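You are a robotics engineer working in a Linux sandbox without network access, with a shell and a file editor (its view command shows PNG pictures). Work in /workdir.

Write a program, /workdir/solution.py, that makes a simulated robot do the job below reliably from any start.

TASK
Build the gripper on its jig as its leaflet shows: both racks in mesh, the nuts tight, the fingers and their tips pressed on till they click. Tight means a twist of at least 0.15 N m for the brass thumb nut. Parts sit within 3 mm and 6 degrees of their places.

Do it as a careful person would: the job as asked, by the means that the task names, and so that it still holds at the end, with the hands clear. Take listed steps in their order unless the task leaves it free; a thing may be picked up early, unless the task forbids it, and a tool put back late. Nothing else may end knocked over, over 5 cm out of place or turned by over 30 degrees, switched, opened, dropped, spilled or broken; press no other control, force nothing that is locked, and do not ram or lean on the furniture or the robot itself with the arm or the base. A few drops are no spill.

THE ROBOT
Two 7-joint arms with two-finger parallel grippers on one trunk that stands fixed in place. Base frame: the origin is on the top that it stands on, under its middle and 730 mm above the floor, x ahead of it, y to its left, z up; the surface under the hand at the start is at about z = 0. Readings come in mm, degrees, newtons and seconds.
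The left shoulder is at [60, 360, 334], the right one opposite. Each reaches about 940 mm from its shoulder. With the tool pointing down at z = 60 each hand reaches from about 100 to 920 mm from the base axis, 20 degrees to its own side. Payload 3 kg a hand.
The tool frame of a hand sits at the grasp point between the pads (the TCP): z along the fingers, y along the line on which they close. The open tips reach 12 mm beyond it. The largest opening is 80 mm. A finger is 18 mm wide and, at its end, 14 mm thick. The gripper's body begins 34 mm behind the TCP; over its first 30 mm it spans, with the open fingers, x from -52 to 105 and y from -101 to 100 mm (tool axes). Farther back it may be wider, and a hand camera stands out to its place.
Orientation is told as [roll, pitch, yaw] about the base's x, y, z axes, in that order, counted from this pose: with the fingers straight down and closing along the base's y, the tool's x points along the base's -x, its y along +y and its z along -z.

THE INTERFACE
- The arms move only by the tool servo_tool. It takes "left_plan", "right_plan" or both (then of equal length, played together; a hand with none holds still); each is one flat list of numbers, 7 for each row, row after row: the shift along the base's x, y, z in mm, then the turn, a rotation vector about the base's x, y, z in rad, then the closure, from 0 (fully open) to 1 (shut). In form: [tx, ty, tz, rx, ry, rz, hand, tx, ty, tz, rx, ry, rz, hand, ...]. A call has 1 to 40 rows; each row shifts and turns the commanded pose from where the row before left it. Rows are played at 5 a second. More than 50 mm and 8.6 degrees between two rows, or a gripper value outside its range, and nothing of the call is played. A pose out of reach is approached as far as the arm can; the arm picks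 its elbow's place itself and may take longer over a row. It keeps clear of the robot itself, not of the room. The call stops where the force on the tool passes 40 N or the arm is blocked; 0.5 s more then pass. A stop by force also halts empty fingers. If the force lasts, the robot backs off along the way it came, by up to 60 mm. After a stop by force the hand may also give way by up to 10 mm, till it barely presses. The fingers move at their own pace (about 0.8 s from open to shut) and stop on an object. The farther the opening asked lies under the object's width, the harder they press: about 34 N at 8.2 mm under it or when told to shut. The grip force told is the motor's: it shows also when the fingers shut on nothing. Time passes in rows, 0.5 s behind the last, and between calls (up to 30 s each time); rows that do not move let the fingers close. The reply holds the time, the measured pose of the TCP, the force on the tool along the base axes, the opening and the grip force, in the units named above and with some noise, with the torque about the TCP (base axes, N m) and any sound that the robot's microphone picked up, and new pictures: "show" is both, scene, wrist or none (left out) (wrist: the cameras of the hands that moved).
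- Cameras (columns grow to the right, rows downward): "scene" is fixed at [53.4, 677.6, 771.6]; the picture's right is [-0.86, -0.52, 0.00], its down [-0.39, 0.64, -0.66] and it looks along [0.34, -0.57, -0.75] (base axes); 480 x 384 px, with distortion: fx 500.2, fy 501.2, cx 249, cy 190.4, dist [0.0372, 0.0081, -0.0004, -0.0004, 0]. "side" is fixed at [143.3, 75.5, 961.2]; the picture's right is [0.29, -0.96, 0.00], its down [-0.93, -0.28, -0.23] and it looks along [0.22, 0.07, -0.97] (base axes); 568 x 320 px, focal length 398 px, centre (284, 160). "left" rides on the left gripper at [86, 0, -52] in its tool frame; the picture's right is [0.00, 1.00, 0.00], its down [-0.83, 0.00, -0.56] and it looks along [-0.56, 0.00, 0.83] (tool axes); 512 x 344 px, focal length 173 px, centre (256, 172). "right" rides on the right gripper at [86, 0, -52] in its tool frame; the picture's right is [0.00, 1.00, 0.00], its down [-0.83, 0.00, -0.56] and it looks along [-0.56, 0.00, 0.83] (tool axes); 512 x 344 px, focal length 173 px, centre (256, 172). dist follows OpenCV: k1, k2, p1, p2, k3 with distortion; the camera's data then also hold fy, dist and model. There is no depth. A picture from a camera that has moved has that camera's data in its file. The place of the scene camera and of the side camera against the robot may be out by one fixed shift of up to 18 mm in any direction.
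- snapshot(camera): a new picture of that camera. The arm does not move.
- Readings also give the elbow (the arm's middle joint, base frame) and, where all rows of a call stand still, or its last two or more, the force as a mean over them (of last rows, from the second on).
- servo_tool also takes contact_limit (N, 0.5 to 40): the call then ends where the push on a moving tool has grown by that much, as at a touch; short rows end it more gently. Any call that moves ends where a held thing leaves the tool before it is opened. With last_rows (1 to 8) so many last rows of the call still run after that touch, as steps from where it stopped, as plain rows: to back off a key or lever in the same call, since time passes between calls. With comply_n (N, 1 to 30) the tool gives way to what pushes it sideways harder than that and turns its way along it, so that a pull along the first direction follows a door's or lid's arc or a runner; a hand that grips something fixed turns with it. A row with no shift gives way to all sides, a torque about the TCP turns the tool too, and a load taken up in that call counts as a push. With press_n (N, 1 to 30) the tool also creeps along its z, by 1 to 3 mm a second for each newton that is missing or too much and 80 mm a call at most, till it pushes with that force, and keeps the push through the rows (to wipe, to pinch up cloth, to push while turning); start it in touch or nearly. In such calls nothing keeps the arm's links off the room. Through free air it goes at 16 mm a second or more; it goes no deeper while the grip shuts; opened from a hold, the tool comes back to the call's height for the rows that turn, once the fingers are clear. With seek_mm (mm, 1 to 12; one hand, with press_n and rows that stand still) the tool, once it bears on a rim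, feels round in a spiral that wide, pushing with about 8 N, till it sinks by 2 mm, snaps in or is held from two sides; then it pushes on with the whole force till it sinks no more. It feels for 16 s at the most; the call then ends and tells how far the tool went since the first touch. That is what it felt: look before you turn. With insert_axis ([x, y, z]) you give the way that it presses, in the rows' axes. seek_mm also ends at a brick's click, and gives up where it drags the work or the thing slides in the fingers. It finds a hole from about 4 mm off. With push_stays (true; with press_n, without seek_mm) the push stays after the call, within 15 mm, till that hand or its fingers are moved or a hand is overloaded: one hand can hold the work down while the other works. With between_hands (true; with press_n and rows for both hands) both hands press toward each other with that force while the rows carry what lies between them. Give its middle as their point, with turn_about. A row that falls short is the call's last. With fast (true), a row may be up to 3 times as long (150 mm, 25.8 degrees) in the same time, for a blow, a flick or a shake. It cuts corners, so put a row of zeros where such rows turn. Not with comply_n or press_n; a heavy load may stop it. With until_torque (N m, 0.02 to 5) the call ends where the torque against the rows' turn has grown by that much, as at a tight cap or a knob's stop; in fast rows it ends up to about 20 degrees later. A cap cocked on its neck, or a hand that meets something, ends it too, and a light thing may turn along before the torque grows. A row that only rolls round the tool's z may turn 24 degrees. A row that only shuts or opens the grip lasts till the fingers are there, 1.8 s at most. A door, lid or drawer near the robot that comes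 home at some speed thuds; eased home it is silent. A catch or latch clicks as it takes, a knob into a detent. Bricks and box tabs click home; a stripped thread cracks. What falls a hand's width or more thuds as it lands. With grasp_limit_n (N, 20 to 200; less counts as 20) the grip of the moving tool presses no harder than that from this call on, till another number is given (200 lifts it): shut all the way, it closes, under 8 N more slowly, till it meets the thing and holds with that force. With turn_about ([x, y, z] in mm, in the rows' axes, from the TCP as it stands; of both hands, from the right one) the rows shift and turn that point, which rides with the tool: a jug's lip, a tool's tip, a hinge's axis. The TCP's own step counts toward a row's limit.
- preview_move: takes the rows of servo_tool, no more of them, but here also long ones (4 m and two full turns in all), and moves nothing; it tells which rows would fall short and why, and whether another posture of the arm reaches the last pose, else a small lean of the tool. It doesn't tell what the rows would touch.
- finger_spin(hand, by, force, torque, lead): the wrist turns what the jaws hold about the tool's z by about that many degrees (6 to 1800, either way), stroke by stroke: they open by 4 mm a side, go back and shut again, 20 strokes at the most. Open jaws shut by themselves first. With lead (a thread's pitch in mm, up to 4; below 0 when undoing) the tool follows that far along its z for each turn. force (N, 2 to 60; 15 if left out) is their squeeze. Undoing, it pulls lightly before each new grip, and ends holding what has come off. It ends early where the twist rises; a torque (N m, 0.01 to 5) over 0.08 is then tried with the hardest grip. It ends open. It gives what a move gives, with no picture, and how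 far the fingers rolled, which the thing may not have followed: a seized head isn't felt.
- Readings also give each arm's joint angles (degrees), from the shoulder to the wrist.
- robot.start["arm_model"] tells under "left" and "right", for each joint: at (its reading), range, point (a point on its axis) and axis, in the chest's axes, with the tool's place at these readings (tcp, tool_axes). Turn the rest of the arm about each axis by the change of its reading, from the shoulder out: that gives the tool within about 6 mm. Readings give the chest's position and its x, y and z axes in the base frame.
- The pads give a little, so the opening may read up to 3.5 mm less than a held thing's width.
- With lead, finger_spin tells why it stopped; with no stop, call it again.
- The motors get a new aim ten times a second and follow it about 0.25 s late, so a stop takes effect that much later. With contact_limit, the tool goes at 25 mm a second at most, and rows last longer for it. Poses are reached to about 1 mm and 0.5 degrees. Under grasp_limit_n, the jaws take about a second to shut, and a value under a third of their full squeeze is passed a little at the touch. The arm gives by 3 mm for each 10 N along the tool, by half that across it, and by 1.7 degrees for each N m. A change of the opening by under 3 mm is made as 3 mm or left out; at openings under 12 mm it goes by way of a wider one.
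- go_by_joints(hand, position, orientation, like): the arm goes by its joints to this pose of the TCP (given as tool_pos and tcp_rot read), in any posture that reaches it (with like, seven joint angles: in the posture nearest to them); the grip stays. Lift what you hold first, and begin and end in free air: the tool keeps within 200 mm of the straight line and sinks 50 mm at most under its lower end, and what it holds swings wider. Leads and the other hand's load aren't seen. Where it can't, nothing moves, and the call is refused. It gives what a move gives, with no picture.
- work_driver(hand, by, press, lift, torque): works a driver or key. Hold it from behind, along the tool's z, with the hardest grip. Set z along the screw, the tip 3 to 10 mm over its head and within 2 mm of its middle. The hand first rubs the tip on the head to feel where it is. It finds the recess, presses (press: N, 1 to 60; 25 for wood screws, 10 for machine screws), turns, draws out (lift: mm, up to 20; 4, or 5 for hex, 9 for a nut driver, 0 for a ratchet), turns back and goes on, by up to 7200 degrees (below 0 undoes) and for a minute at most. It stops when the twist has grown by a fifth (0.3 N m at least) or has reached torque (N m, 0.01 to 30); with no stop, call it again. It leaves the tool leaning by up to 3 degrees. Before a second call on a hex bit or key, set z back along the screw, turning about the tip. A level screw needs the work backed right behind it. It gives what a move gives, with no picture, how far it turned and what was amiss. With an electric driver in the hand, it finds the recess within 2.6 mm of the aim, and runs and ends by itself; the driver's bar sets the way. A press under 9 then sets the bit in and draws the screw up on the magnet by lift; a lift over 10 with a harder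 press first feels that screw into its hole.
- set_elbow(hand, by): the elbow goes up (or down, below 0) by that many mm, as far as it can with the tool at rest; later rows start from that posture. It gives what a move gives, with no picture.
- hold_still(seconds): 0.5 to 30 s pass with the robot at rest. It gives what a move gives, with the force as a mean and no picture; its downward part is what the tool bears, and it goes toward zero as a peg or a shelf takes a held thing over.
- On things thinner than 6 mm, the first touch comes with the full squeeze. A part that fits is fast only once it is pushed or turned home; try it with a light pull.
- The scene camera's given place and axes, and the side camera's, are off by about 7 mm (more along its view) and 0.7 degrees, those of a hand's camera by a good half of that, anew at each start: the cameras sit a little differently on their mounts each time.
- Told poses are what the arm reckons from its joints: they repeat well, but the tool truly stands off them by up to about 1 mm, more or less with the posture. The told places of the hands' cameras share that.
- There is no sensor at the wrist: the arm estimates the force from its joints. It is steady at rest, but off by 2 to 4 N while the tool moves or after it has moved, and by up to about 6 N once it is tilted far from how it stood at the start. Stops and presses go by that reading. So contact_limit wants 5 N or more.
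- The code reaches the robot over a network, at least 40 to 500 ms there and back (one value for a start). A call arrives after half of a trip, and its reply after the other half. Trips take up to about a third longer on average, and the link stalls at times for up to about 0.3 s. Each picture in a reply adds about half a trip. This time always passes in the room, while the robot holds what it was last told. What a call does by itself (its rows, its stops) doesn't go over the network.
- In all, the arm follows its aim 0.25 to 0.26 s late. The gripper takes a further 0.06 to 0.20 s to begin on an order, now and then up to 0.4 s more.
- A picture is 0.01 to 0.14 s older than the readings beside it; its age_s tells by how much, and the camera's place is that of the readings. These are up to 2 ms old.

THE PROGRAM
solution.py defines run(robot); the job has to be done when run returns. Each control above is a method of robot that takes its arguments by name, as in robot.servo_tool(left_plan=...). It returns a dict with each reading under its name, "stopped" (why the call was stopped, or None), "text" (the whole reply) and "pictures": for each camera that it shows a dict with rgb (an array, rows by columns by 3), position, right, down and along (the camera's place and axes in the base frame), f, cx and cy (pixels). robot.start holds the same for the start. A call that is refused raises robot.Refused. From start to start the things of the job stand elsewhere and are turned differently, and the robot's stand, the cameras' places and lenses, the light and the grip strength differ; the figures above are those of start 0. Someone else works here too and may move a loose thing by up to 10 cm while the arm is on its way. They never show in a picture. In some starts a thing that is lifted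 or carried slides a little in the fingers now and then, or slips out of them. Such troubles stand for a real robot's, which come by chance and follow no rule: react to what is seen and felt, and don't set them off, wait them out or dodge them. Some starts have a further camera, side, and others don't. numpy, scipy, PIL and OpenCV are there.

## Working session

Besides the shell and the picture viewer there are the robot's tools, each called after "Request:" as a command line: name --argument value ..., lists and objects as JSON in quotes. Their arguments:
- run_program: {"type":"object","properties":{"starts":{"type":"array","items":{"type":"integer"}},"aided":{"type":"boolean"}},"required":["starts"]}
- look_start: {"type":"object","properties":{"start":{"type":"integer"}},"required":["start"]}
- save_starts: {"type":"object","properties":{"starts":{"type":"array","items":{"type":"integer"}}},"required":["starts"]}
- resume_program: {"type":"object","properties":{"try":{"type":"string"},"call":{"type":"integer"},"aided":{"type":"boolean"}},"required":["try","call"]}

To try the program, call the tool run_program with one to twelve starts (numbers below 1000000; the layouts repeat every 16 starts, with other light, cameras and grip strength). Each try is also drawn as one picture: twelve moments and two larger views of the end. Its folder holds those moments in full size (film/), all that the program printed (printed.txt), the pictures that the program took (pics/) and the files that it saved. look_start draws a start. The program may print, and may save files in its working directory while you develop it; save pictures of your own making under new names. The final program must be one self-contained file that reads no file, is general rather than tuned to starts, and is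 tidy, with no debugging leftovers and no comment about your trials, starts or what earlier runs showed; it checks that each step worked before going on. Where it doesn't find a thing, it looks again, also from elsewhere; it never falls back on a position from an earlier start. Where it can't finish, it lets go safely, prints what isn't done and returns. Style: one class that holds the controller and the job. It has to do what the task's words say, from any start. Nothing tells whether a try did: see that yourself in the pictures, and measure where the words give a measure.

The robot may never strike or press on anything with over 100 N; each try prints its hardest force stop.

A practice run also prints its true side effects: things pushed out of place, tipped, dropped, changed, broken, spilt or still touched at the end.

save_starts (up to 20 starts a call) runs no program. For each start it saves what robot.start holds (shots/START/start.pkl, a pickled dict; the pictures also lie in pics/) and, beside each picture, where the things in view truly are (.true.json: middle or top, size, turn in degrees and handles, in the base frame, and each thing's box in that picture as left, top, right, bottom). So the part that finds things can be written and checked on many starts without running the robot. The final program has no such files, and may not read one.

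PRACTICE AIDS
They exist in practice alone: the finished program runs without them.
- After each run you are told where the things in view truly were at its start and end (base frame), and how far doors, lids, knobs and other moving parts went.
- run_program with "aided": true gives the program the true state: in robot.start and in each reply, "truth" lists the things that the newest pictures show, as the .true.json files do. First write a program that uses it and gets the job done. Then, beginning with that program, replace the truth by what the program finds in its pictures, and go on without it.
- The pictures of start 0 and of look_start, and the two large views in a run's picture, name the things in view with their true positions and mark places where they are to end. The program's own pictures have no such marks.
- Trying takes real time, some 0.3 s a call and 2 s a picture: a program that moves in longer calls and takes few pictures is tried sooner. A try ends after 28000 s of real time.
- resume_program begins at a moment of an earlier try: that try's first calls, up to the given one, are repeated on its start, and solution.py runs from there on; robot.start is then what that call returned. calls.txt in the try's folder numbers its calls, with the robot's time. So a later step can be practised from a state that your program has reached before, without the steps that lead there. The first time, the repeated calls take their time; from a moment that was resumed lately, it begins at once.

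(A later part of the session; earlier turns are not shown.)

Request:
run_program --starts '[55,56,57,58,59,60]' --aided true

```text
start 55: the program ran to its end; ended at 722 s after 539 calls; force stops 0; side effects: none; picture: runs/028_start55/film.png
truly, at the start (base frame, mm): gear motor middle [458.0, 302.0, 32.0], turned -159.0 degrees; motor housing middle [444.0, 392.0, 18.0], turned -14.0 degrees; rack guide middle [148.0, 37.0, 7.0], turned 71.0 degrees; brass pinion middle [136.0, 222.0, 12.0], turned -44.0 degrees; slotted cover middle [432.0, 5.0, 15.0], turned -90.0 degrees; toothed rack middle [265.0, 407.0, 16.0], turned 158.0 degrees; toothed rack middle [168.0, -112.0, 16.0], turned -153.0 degrees; brass thumb nut middle [365.0, 389.0, 8.0], turned 31.0 degrees; gripper finger middle [199.0, 231.0, 6.0], turned -177.0 degrees; rubber fingertip middle [106.0, 160.0, 8.0], turned 9.0 degrees; brass thumb nut middle [452.0, 116.0, 8.0], turned 21.0 degrees; gripper finger middle [349.0, 70.0, 6.0], turned 67.0 degrees; rubber fingertip middle [331.0, 318.0, 8.0], turned -172.0 degrees; gripper leaflet middle [596.0, 175.0, 133.0], turned -90.0 degrees; idler wheel middle [437.0, -230.0, 6.0], turned -90.0 degrees
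truly, at the end (base frame, mm): gear motor middle [347.0, 175.0, 52.0], turned -123.0 degrees; motor housing middle [348.0, 176.0, 44.0], turned -90.0 degrees; rack guide middle [148.0, 37.0, 7.0], turned 71.0 degrees; brass pinion middle [136.0, 222.0, 12.0], turned -44.0 degrees; slotted cover middle [432.0, 5.0, 15.0], turned -90.0 degrees; toothed rack middle [265.0, 407.0, 16.0], turned 158.0 degrees; toothed rack middle [168.0, -112.0, 16.0], turned -153.0 degrees; brass thumb nut middle [365.0, 389.0, 8.0], turned 31.0 degrees; gripper finger middle [199.0, 231.0, 6.0], turned -177.0 degrees; rubber fingertip middle [106.0, 160.0, 8.0], turned 9.0 degrees; brass thumb nut middle [452.0, 116.0, 8.0], turned 21.0 degrees; gripper finger middle [349.0, 70.0, 6.0], turned 67.0 degrees; rubber fingertip middle [331.0, 318.0, 8.0], turned -172.0 degrees; turntable base middle [357.0, -495.0, 48.0], turned -90.0 degrees; turntable leaflet middle [596.0, -495.0, 133.0], turned -90.0 degrees; ball post middle [293.0, -680.0, 30.0], turned -90.0 degrees
Trying again: the housing has slid in the fingers.
Trying again: no housing was found.
Trying again: no housing was found.
Trying again: no housing was found.
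Trying again: no housing was found.
Trying again: no housing was found.
Trying again: no housing was found.
Trying again: no housing was found.
Trying again: no housing was found.
Trying again: no housing was found.
Trying again: no housing was found.
Trying again: no housing was found.
Trying again: no housing was found.
Trying again: no housing was found.
Not done: the housing isn't fitted; the guide isn't fitted; the pinion isn't fitted; the first rack isn't fitted; the second rack isn't fitted; the cover isn't fitted; the first nut isn't fitted; the second nut isn't fitted; the first finger isn't fitted; the second finger isn't fitted; the first tip isn't fitted; the second tip isn't fitted.

start 56: the program ran to its end; ended at 2015 s after 1159 calls; force stops 0; side effects: none; picture: runs/028_start56/film.png
truly, at the start (base frame, mm): gear motor middle [393.0, -42.0, 32.0], turned 19.0 degrees; motor housing middle [461.0, 331.0, 18.0], turned 77.0 degrees; rack guide middle [343.0, 311.0, 7.0], turned -101.0 degrees; brass pinion middle [197.0, 284.0, 12.0], turned -131.0 degrees; slotted cover middle [482.0, -45.0, 15.0], turned -90.0 degrees; toothed rack middle [298.0, 425.0, 16.0], turned -49.0 degrees; toothed rack middle [316.0, 151.0, 16.0], turned -39.0 degrees; brass thumb nut middle [505.0, 120.0, 8.0], turned -95.0 degrees; gripper finger middle [425.0, -159.0, 6.0], turned -73.0 degrees; rubber fingertip middle [124.0, -95.0, 8.0], turned 67.0 degrees; brass thumb nut middle [135.0, 44.0, 8.0], turned 136.0 degrees; gripper finger middle [310.0, -4.0, 6.0], turned 7.0 degrees; rubber fingertip middle [403.0, 24.0, 8.0], turned 172.0 degrees; idler wheel middle [487.0, -280.0, 6.0], turned -90.0 degrees; can motor middle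 [507.0, -360.0, 20.0], turned -90.0 degrees; gripper leaflet middle [638.0, 139.0, 133.0], turned -91.0 degrees
truly, at the end (base frame, mm): gear motor middle [397.0, 125.0, 52.0], turned 34.0 degrees; motor housing middle [397.0, 125.0, 44.0], turned -90.0 degrees; rack guide middle [397.0, 125.0, 68.0], turned -91.0 degrees; brass pinion middle [397.0, 125.0, 77.0], turned -83.0 degrees; slotted cover middle [396.0, 125.0, 78.0], turned 90.0 degrees; toothed rack middle [409.0, 110.0, 81.0], turned 90.0 degrees; toothed rack middle [383.0, 139.0, 81.0], turned -91.0 degrees; brass thumb nut middle [430.0, 125.0, 89.0], turned 92.0 degrees; gripper finger middle [392.0, 160.0, 116.0], turned -90.0 degrees; rubber fingertip middle [392.0, 94.0, 141.0], turned -90.0 degrees; brass thumb nut middle [364.0, 125.0, 89.0], turned -92.0 degrees; gripper finger middle [399.0, 90.0, 115.0], turned 90.0 degrees; rubber fingertip middle [399.0, 155.0, 142.0], turned 90.0 degrees; turntable base middle [407.0, -545.0, 48.0], turned -90.0 degrees; black knurled nut middle [257.0, -540.0, 8.0], turned -90.0 degrees; drive roller middle [257.0, -485.0, 7.0], turned -90.0 degrees
truly, parts that move: top grey drawer unit drawer slides from 0 (shut) to 455 (open) mm: 0 at the start, 0 to 0 on the way, 0 at the end
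The gripper is built.

start 57: the program ran to its end; ended at 2063 s after 1315 calls; force stops 1, the hardest at 86 N; side effects: none; picture: runs/028_start57/film.png
truly, at the start (base frame, mm): gear motor middle [300.0, 270.0, 32.0], turned 98.0 degrees; motor housing middle [447.0, 582.0, 18.0], turned -2.0 degrees; rack guide middle [131.0, 489.0, 7.0], turned 114.0 degrees; brass pinion middle [511.0, 322.0, 12.0], turned 20.0 degrees; slotted cover middle [409.0, 110.0, 3.0], turned -67.0 degrees; toothed rack middle [451.0, 451.0, 16.0], turned -153.0 degrees; toothed rack middle [239.0, 130.0, 16.0], turned -154.0 degrees; brass thumb nut middle [212.0, 309.0, 8.0], turned -53.0 degrees; gripper finger middle [266.0, 511.0, 6.0], turned 71.0 degrees; rubber fingertip middle [354.0, 488.0, 8.0], turned 100.0 degrees; brass thumb nut middle [230.0, 351.0, 8.0], turned -165.0 degrees; gripper finger middle [303.0, 410.0, 6.0], turned 73.0 degrees; rubber fingertip middle [418.0, 213.0, 8.0], turned 25.0 degrees; gripper leaflet middle [644.0, 300.0, 133.0], turned -92.0 degrees; idler wheel middle [487.0, -80.0, 6.0], turned -90.0 degrees; can motor middle [507.0, -160.0, 20.0], turned -90.0 degrees
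truly, at the end (base frame, mm): gear motor middle [397.0, 325.0, 52.0], turned 68.0 degrees; motor housing middle [396.0, 325.0, 43.0], turned 89.0 degrees; rack guide middle [397.0, 325.0, 68.0], turned -89.0 degrees; brass pinion middle [397.0, 325.0, 77.0], turned 30.0 degrees; slotted cover middle [396.0, 325.0, 78.0], turned -90.0 degrees; toothed rack middle [383.0, 339.0, 81.0], turned -89.0 degrees; toothed rack middle [410.0, 310.0, 81.0], turned 90.0 degrees; brass thumb nut middle [430.0, 325.0, 89.0], turned -65.0 degrees; gripper finger middle [392.0, 359.0, 115.0], turned -89.0 degrees; rubber fingertip middle [400.0, 355.0, 141.0], turned 90.0 degrees; brass thumb nut middle [364.0, 325.0, 89.0], turned -9.0 degrees; gripper finger middle [400.0, 290.0, 115.0], turned 90.0 degrees; rubber fingertip middle [392.0, 295.0, 141.0], turned -90.0 degrees; ball post middle [343.0, -530.0, 30.0], turned -90.0 degrees; marker peg middle [291.0, -530.0, 28.0], turned -90.0 degrees; ball post middle [343.0, -580.0, 30.0], turned -90.0 degrees
Trying again: the housing slipped out of the fingers.
Trying again: the housing slipped out of the fingers.
Trying again: a rack is not where it was.
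Trying again: the guide slipped out of the fingers.
Trying again: the arm was stopped on its way.
Trying again: the finger slipped out of the fingers.
The gripper is built.

start 58: the program ran to its end; ended at 1680 s after 1070 calls; force stops 0; side effects: none; picture: runs/028_start58/film.png
truly, at the start (base frame, mm): gear motor middle [176.0, 268.0, 32.0], turned 98.0 degrees; motor housing middle [426.0, 300.0, 18.0], turned -152.0 degrees; rack guide middle [274.0, 186.0, 7.0], turned -174.0 degrees; brass pinion middle [362.0, -176.0, 12.0], turned 147.0 degrees; slotted cover middle [400.0, -47.0, 3.0], turned -88.0 degrees; toothed rack middle [400.0, 420.0, 16.0], turned 60.0 degrees; toothed rack middle [276.0, 86.0, 16.0], turned -85.0 degrees; brass thumb nut middle [311.0, 354.0, 8.0], turned 123.0 degrees; gripper finger middle [112.0, 129.0, 6.0], turned -79.0 degrees; rubber fingertip middle [215.0, 60.0, 8.0], turned -10.0 degrees; brass thumb nut middle [162.0, 212.0, 8.0], turned 26.0 degrees; gripper finger middle [426.0, -191.0, 6.0], turned 66.0 degrees; rubber fingertip middle [261.0, -48.0, 8.0], turned 86.0 degrees; gripper leaflet middle [644.0, 147.0, 133.0], turned -91.0 degrees; idler wheel middle [487.0, -280.0, 6.0], turned -90.0 degrees; motor bridge middle [367.0, -265.0, 5.0], turned -90.0 degrees
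truly, at the end (base frame, mm): gear motor middle [396.0, 125.0, 52.0], turned 101.0 degrees; motor housing middle [397.0, 125.0, 44.0], turned -89.0 degrees; rack guide middle [397.0, 124.0, 68.0], turned 90.0 degrees; brass pinion middle [405.0, 113.0, 81.0], turned 45.0 degrees; slotted cover middle [395.0, 142.0, 89.0], turned 91.0 degrees; toothed rack middle [411.0, 103.0, 81.0], turned 90.0 degrees; toothed rack middle [382.0, 132.0, 81.0], turned -90.0 degrees; brass thumb nut middle [311.0, 354.0, 8.0], turned 123.0 degrees; gripper finger middle [112.0, 129.0, 6.0], turned -79.0 degrees; rubber fingertip middle [215.0, 60.0, 8.0], turned -10.0 degrees; brass thumb nut middle [162.0, 212.0, 8.0], turned 26.0 degrees; gripper finger middle [426.0, -191.0, 6.0], turned 66.0 degrees; rubber fingertip middle [261.0, -48.0, 8.0], turned 86.0 degrees; turntable base middle [407.0, -545.0, 48.0], turned -90.0 degrees; black knurled nut middle [257.0, -540.0, 8.0], turned -90.0 degrees; drive roller middle [257.0, -485.0, 7.0], turned -90.0 degrees
Trying again: the cover has slid in the fingers.
Trying again: the cover has slid in the fingers.
Trying again: the cover has slid in the fingers.
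Trying again: the cover has slid in the fingers.
Trying again: the cover has slid in the fingers.
Trying again: the cover has slid in the fingers.
Trying again: the cover has slid in the fingers.
Trying again: the cover has slid in the fingers.
Trying again: the cover has slid in the fingers.
Trying again: the cover has slid in the fingers.
Trying again: the cover has slid in the fingers.
Trying again: the cover doesn't sit in its place.
Trying again: no cover was found.
Trying again: no cover was found.
Trying again: no cover was found.
Not done: the cover isn't fitted; the first nut isn't fitted; the second nut isn't fitted; the first finger isn't fitted; the second finger isn't fitted; the first tip isn't fitted; the second tip isn't fitted.

start 59: the program ran to its end; ended at 1613 s after 1132 calls; force stops 0; side effects: none; picture: runs/028_start59/film.png
truly, at the start (base frame, mm): gear motor middle [240.0, 85.0, 32.0], turned -13.0 degrees; motor housing middle [445.0, 362.0, 18.0], turned 97.0 degrees; rack guide middle [333.0, 239.0, 7.0], turned -113.0 degrees; brass pinion middle [441.0, 87.0, 12.0], turned -172.0 degrees; slotted cover middle [432.0, -95.0, 15.0], turned -90.0 degrees; toothed rack middle [167.0, 226.0, 16.0], turned 165.0 degrees; toothed rack middle [148.0, -119.0, 16.0], turned 114.0 degrees; brass thumb nut middle [192.0, 59.0, 8.0], turned 123.0 degrees; gripper finger middle [63.0, -97.0, 6.0], turned -121.0 degrees; rubber fingertip middle [310.0, -36.0, 8.0], turned -38.0 degrees; brass thumb nut middle [231.0, 148.0, 8.0], turned 39.0 degrees; gripper finger middle [89.0, 132.0, 6.0], turned -56.0 degrees; rubber fingertip middle [361.0, -123.0, 8.0], turned -108.0 degrees; idler wheel middle [437.0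, -330.0, 6.0], turned -90.0 degrees; can motor middle [457.0, -410.0, 20.0], turned -90.0 degrees; drum wheel middle [372.0, -400.0, 11.0], turned -90.0 degrees
truly, at the end (base frame, mm): gear motor middle [347.0, 74.0, 52.0], turned 123.0 degrees; motor housing middle [347.0, 75.0, 44.0], turned 90.0 degrees; rack guide middle [347.0, 74.0, 68.0], turned -90.0 degrees; brass pinion middle [347.0, 74.0, 77.0], turned -52.0 degrees; slotted cover middle [346.0, 74.0, 78.0], turned 90.0 degrees; toothed rack middle [333.0, 89.0, 81.0], turned -90.0 degrees; toothed rack middle [360.0, 58.0, 81.0], turned 90.0 degrees; brass thumb nut middle [314.0, 75.0, 89.0], turned -112.0 degrees; gripper finger middle [342.0, 109.0, 116.0], turned -90.0 degrees; rubber fingertip middle [342.0, 42.0, 141.0], turned -90.0 degrees; brass thumb nut middle [380.0, 75.0, 89.0], turned 148.0 degrees; gripper finger middle [350.0, 37.0, 115.0], turned 90.0 degrees; rubber fingertip middle [350.0, 105.0, 142.0], turned 90.0 degrees; turntable base middle [357.0, -595.0, 48.0], turned -90.0 degrees; turntable leaflet middle [596.0, -595.0, 133.0], turned -90.0 degrees; drum wheel middle [372.0, -400.0, 11.0], turned -90.0 degrees
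Trying again: a housing is not where it was.
Trying again: the arm was stopped on its way.
Trying again: the fingers met something over the tip.
Trying again: the arm was stopped on its way.
Trying again: the arm was stopped on its way.
The gripper is built.

start 60: the program ran to its end; ended at 3162 s after 1758 calls; force stops 0; side effects: none; picture: runs/028_start60/film.png
truly, at the start (base frame, mm): gear motor middle [284.0, 163.0, 32.0], turned 157.0 degrees; motor housing middle [419.0, 350.0, 18.0], turned -52.0 degrees; rack guide middle [252.0, 268.0, 7.0], turned 163.0 degrees; brass pinion middle [197.0, 18.0, 12.0], turned -159.0 degrees; slotted cover middle [433.0, -132.0, 15.0], turned -90.0 degrees; toothed rack middle [288.0, -9.0, 16.0], turned -163.0 degrees; toothed rack middle [439.0, 84.0, 16.0], turned 108.0 degrees; brass thumb nut middle [195.0, -94.0, 8.0], turned 1.0 degrees; gripper finger middle [104.0, -90.0, 6.0], turned -172.0 degrees; rubber fingertip middle [134.0, 170.0, 8.0], turned -72.0 degrees; brass thumb nut middle [447.0, 154.0, 8.0], turned -29.0 degrees; gripper finger middle [155.0, 90.0, 6.0], turned -112.0 degrees; rubber fingertip middle [250.0, 40.0, 8.0], turned -174.0 degrees; gripper leaflet middle [590.0, 62.0, 133.0], turned -90.0 degrees; idler wheel middle [437.0, -330.0, 6.0], turned -90.0 degrees
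truly, at the end (base frame, mm): gear motor middle [346.0, 75.0, 52.0], turned -96.0 degrees; motor housing middle [347.0, 76.0, 44.0], turned -90.0 degrees; rack guide middle [347.0, 74.0, 68.0], turned 90.0 degrees; slotted cover middle [346.0, 75.0, 78.0], turned 91.0 degrees; toothed rack middle [333.0, 70.0, 81.0], turned -90.0 degrees; toothed rack middle [359.0, 78.0, 81.0], turned 91.0 degrees; brass thumb nut middle [380.0, 75.0, 89.0], turned 16.0 degrees; gripper finger middle [343.0, 91.0, 115.0], turned -89.0 degrees; rubber fingertip middle [342.0, 62.0, 141.0], turned -90.0 degrees; brass thumb nut middle [314.0, 75.0, 89.0], turned -134.0 degrees; gripper finger middle [350.0, 57.0, 115.0], turned 91.0 degrees; rubber fingertip middle [328.0, -87.0, 8.0], turned -30.0 degrees; turntable base middle [357.0, -595.0, 48.0], turned -90.0 degrees; turntable leaflet middle [596.0, -595.0, 133.0], turned -90.0 degrees; drum wheel middle [372.0, -400.0, 11.0], turned -90.0 degrees; battery pack middle [292.0, -395.0, 10.0], turned -90.0 degrees
truly, parts that move: top grey drawer unit drawer slides from 0 (shut) to 455 (open) mm: 0 at the start, 0 to 0 on the way, 0 at the end
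Trying again: no way to take a tip.
Trying again: the tip has slid in the fingers.
Not done: the second tip isn't fitted.
```

```bash
cd /workdir; echo "== 55"; grep -vE "shade" runs/028_start55/log.txt | cut -c1-210 | head -32; echo "== 57"; grep -B14 -A6 "passed its limit" runs/028_start57/log.txt | cut -c1-230
```

```text
== 55
calibrate left [ 0.1  3.  -0.3 -0.1  0.2  0.2] jig [346.1 174.3   0.2  -0.    0.1  -0.2]
survey missing [] #44
calibrate right [-3.1  2.7 -0.   0.1 -0.2 -0.1] jig [346.9 174.5  -0.2  -0.1   0.1  -0. ]
  refit motor v21 [ 0.3  1.1  0.3  0.  -0.  -0. ] 0.76 est-true [-0.3 -0.1 -0.1] yaw 9.0/-159.0 tilt 0.0/0
  take True 1  lean 0.0 w 24.0 spot [] #83
  held v23 [-0.1  0.7 -0.1 -0.2 -0.1  0.1] 0.72 0.41 est-true [ 0.2 -0.8  0.8] yaw 179.7/-123.0 tilt 0.5/1
  assembly [-0.   0.1  0.2  0.  -0.1 -0.1] 0.87
    sink (11, 3) False at [ 0.9 -1.8 11.8  0.5 -0.1 -0.2]
  held v24 [ 0.1  0.1  0.2 -0.2 -0.1  0.1] 0.7 0.46 est-true [ 0.1 -0.2  1.1] yaw 179.6/-123.0 tilt 0.7/1
  assembly [-0.   0.3  0.3  0.  -0.  -0. ] 0.89
    sink (3, 1.2) False at [ 0.2  0.1  2.7 -0.2  0.1  0. ]
    sink (3, 2.5) False at [ 0.1 -0.   3.  -0.2  0.1 -0.1]
    sink (-3.5, 1.2) True at [-0.2 -0.   0.6 -0.2  0.1 -0.1]
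  assembly [-0.3  0.1  0.1 -0.  -0.1  0.1] 0.85
  confirm True v25 [-0.2  0.2 -0.  -0.  -0.   0. ] 0.76 est-true [-0.6 -0.1 -0.5] yaw 90.1/-123.0 tilt 0.1/0
DONE motor #100 t=154.7 cpu=25
  refit housing v27 [-0.3  1.2  1.2 -0.   0.  -0.2] 0.87 est-true [ 0.1 -0.1  0.5] yaw 165.7/-14.0 tilt 0.0/0
  take True 0  lean 60.0 w 48.1 spot [array([337., -39.])] #120
  set_down [333. -41.  64.] #128
  refit housing v29 [ 0.5  0.6  0.9  0.  -0.  -0.3] 0.87 est-true [0.4 0.  0.4] yaw -60.3/120.0 tilt 0.0/0
  take True 1  lean 0.0 w 47.5 spot [] #149
PRINT Trying again: the housing has slid in the fingers. v31 agreed 0.89
   #157 z 177.5 F [1.3, 1.7, -0.3] w 28.1 | stopped in row 5: the held thing left the tool
  lose housing [350. 176. 178.] from jig [3. 1.]
find_again missing ['housing'] v43 #198
find_again missing ['housing'] v51 #222
PRINT Trying again: no housing was found. v51 agreed 0.09
find_again missing ['housing'] v59 #248
PRINT Trying again: no housing was found. v59 agreed 0.04
find_again missing ['housing'] v67 #274
PRINT Trying again: no housing was found. v67 agreed 0.1
find_again missing ['housing'] v75 #300
== 57
    sink (69.5, 3) False at [-2.5 -0.5 69.7  0.2  0.2  0. ]
  held v59 [-0.  -0.1  0.1 -0.2 -0.   0.2] 0.86 0.24 est-true [-0.9 -0.2 -0. ] yaw -90.4/90.0 tilt 0.7/180
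  assembly [ 0.2  0.2  0.   0.1 -0.1  0. ] 0.93
    sink (61.5, 1.2) True at [ 0.3  0.1 65.9 -0.1 -0.2 -0.4]
   #246 8 3 z 63.9 F [-1.0, 0.9, 0.9] w 47.5 | the left tool went since the first touch: [-1.5, 0.2, -0.6] stopped in row 10: it sank and bears again, or is held from two sides
    push (8,) at [-0.5 -2.   1.  -0.   0.1 -0.4]
  assembly [ 0.3 -0.   0.2  0.  -0.  -0. ] 0.88
  confirm True v60 [-0.6  0.6  0.1 -0.   0.1  0.2] 0.9 est-true [ 1.2 -0.6 -1.6] yaw 90.1/90.0 tilt 0.1/180
DONE housing #249 t=424.6 cpu=46
  refit guide v62 [-1.  -0.8 -0.2 -0.  -0.  -0. ] 0.85 est-true [-1.1 -0.7 -0.6] yaw 113.6/114.0 tilt 0.0/0
  take True 0  lean 53.0 w 46.5 spot [array([437., 543.])] #265
   #267 z 69.9 F [-0.3, 0.1, -0.9] w 5.3 | stopped in row 6: the held thing left the tool
  lose guide [258. 558.  70.] from jig [-139.  233.]
PRINT Trying again: the guide slipped out of the fingers. v62 agreed 0.85
   #286 z 89.9 F [-1.8, 1.4, -0.7] w 79.7 | stopped in row 25: the force on the tool passed its limit at 86 N (the readings are from after the stop)
PRINT Trying again: the arm was stopped on its way. v67 agreed 0.18
  refit guide v69 [-0.3  0.  -0.1 -0.  -0.  -0.1] 0.88 est-true [-1.1 -0.6 -0.6] yaw 101.3/101.0 tilt 0.0/0
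  take True 0  lean 45.0 w 46.5 spot [array([437., 543.])] #303
  set_down [449. 564.  48.] #310
  refit guide v71 [-0.3  0.2 -0.5 -0.  -0.   0.1] 0.85 est-true [-0.6  0.7 -0.5] yaw 60.1/60.0 tilt 0.0/0
  take True 0  lean 22.0 w 46.5 spot [] #324
```

```bash
cd /workdir; echo "== 58"; awk '/DONE guide/{f=1} f' runs/028_start58/log.txt | grep -vE "shade|preview" | cut -c1-190 | head -62
```

```text
== 58
DONE guide #259 t=312.0 cpu=34
  refit pinion v40 [ 0.3  0.4 -0.2  0.  -0.   0. ] 0.68 est-true [-1.2  0.3 -0.2] yaw -3.0/147.0 tilt 0.0/0
  study pinion v40 est-true [-1.2  0.3 -0.2] yaw 3.1/147.0 tilt 0.0/0
  refit pinion v42 [ 0.1 -0.2 -0.3  0.  -0.   0. ] 0.7 est-true [-1.1  0.2 -0.4] yaw 3.1/147.0 tilt 0.0/0
  take True 1  lean 15.0 w 12.8 spot [] #278
  held v44 [-0.   0.2 -0.  -0.  -0.   0. ] 0.78 0.26 est-true [-1.   0.6 -0.5] yaw 162.1/90.0 tilt 0.2/0
  assembly [-0.4  0.   0.2 -0.1 -0.   0. ] seat [ 0.1  0.4 -0.  -0.   0.   0. ] 0.63
    sink (22.5, 3) False at [-0.6 -0.1 22.8  0.   0.2  0. ]
  held v45 [ 0.2  0.   0.3 -0.  -0.   0. ] 0.78 0.26 est-true [-0.7  0.6 -0.7] yaw 162.0/90.0 tilt 0.2/0
  assembly [-0.4  0.1  0.1 -0.1 -0.1  0. ] seat [-0.   0.1  0.  -0.  -0.   0. ] 0.47
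    sink (14.5, 1.2) False at [-0.3 -0.  13.6  0.1  0.1  0.1]
    sink (3, 2.5) False at [0.5 0.2 3.  0.1 0.1 0. ]
    sink (-3.5, 1.2) True at [ 0.2  0.  -0.2  0.1  0.1  0. ]
  assembly [ 0.4 -0.   0.2 -0.2 -0.5 -0. ] seat [-0.1  0.1 -0.  -0.  -0.   0. ] 0.25
  confirm True v46 [ 0.4 -0.5  0.   0.   0.   0. ] 0.62 est-true [-0.5  0.3 -0.5] yaw 90.0/90.0 tilt 0.4/0
DONE pinion #294 t=360.4 cpu=39
  refit rack v48 [ 0.5  0.   0.1 -0.  -0.   0. ] 0.79 est-true [-1.1  0.1  0.2] yaw 60.3/60.0 tilt 0.0/0
  take True 0  lean 23.0 w 11.2 spot [] #313
  held v50 [-0.2  0.4 -0.3 -0.  -0.   0. ] 0.68 0.47 est-true [-1.   1.   0.1] yaw 90.2/90.0 tilt 0.5/0
  assembly [ 0.  -0.2  0.6 -0.3 -0.3 -0. ] seat [ 0.  -0.1  0.   0.   0.   0. ] 0.82
    sink (28.6, 3) False at [-0.1 -0.  29.1  0.1 -0.1 -0.2]
  held v51 [-0.1  0.  -0.   0.  -0.  -0. ] 0.64 0.54 est-true [-0.6  0.2  0.2] yaw 90.2/90.0 tilt 0.2/0
  assembly [ 0.  -0.2  0.9 -0.3 -0.2 -0. ] seat [ 0.  -0.1  0.1  0.  -0.   0. ] 0.82
    sink (20.6, 1.2) False at [ 0.3 -0.7 20.4  0.1 -0.1 -0.1]
    sink (3, 2.5) False at [ 0.3 -0.3  2.3  0.1 -0.1 -0.1]
    sink (-3.5, 1.2) True at [ 0.3 -0.8  0.2  0.1 -0.1 -0.1]
  assembly [ 0.3  0.   0.7 -0.1 -0.5  0.7] seat [-0.   0.1  0.  -0.   0.   0. ] 0.82
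  confirm True v52 [ 0.5 -0.3  0.  -0.   0.5  0.1] 0.66 est-true [-1.   0.8  0.1] yaw 91.1/91.0 tilt 0.1/0
DONE first rack #329 t=407.2 cpu=41
  refit rack v54 [ 0.3 -0.  -0.4  0.  -0.  -0. ] 0.78 est-true [-0.8  0.5  0.2] yaw -85.0/-85.0 tilt 0.0/0
  take True 1  lean 0.0 w 11.0 spot [] #349
  held v56 [-0.3  0.6 -0.3  0.1 -0.  -0.1] 0.75 0.37 est-true [-1.2  0.8 -0.1] yaw -88.8/-89.0 tilt 0.3/0
  assembly [-0.2  0.2  0.2 -0.1 -0.4  0.4] seat [-0.   0.   0.   0.  -0.   0.3] 0.76
    sink (28.6, 3) False at [-0.2  0.1 28.3  0.   0.   0.3]
  held v57 [ 0.   0.   0.1  0.  -0.  -0. ] 0.7 0.42 est-true [-0.8 -0.1  0.8] yaw -88.8/-89.0 tilt 0.3/0
  assembly [ 0.1 -0.1 -0.2 -0.2 -0.3  0.3] seat [-0.1 -0.   0.1 -0.   0.   0.2] 0.72
    sink (20.6, 1.2) False at [ 0.5 -0.7 21.5  0.1 -0.2  0.1]
    sink (3, 2.5) False at [ 0.2 -0.5  3.   0.1 -0.2  0.1]
    sink (-3.5, 1.2) True at [-0.4 -0.2  1.2  0.1 -0.2  0.1]
  assembly [ 0.1  0.2  0.1 -0.2 -0.5 -0. ] seat [-0.1 -0.   0.  -0.   0.   0. ] 0.78
  confirm True v58 [-0.  -1.2  0.   0.   0.6 -0. ] 0.63 est-true [-0.5  0.6 -0.5] yaw -89.2/-89.0 tilt 0.4/0
DONE second rack #369 t=461.9 cpu=43
  refit cover v60 [ 0.5 -0.4 -0.1 -0.  -0.  -0.1] 0.83 est-true [-1.3 -0.4  0.4] yaw 92.0/-88.0 tilt 0.0/0
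  take True 1  lean 0.0 w 46.0 spot [] #384
  held v62 [ 0.1  0.8  0.  -0.  -0.  -0.3] 0.82 0.38 est-true [-0.4 -0.2  0. ] yaw -89.6/-90.0 tilt 0.5/1
  assembly [-0.3 -0.3  0.1 -0.2 -0.3  0.2] 0.64
    sink (26.7, 3) False at [ 0.1  0.2 26.4 -0.3 -0.2  0.2]
  held v63 [ 0.  -0.1 -0.1 -0.1  0.  -0.1] 0.84 0.3 est-true [-1.  -0.   0.1] yaw -89.5/-90.0 tilt 0.5/1
  assembly [-0.2 -0.2  0.2 -0.2 -0.3  0.1] 0.62
    sink (18.7, 1.2) False at [-0.1 -0.8 19.1  0.1 -0.1  0. ]
    sink (3, 2.5) True at [-0.6 -0.7 18.6  0.1 -0.1  0. ]
   #401 8 3 z 100.8 F [1.1, 1.1, 1.5] w 46.0 | the right tool went since the first touch: [5.0, 1.5, -6.5] stopped in row 10: it sank and bears again, or is held from two sides
    push (8,) at [-2.4  3.9 12.5 -0.1 -1.4  0. ]
   #402 12 4 z 96.9 F [-1.2, 1.3, 3.4] w 46.0 | the right tool went since the first touch: [-2.6, -3.4, -3.6] stopped in row 10: it sank and bears again, or is held from two sides
    push (12,) at [ 1.2  1.6  9.6  0.7 -3.9  0.2]
PRINT Trying again: the cover has slid in the fingers. v65 agreed 0.19
  set_down [267. 157.  50.] #418
  refit cover v67 [-1.1 -0.6  0.2  0.   0.  -0.2] 0.85 est-true [ 0.2 -0.3  0.2] yaw 179.8/180.0 tilt 0.0/0
  take True 1  lean 0.0 w 46.0 spot [] #433
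  held v69 [ 0.1  0.8  0.1 -0.3 -0.   0.1] 0.83 0.34 est-true [-0.8 -0.3  0.2] yaw 89.8/90.0 tilt 0.5/0
  assembly [ 0.2  0.1 -0.3 -0.2 -0.8 -0.6] 0.54
    sink (26.7, 3) False at [-1.3  0.3 26.4  0.1 -0.1 -0.1]
```

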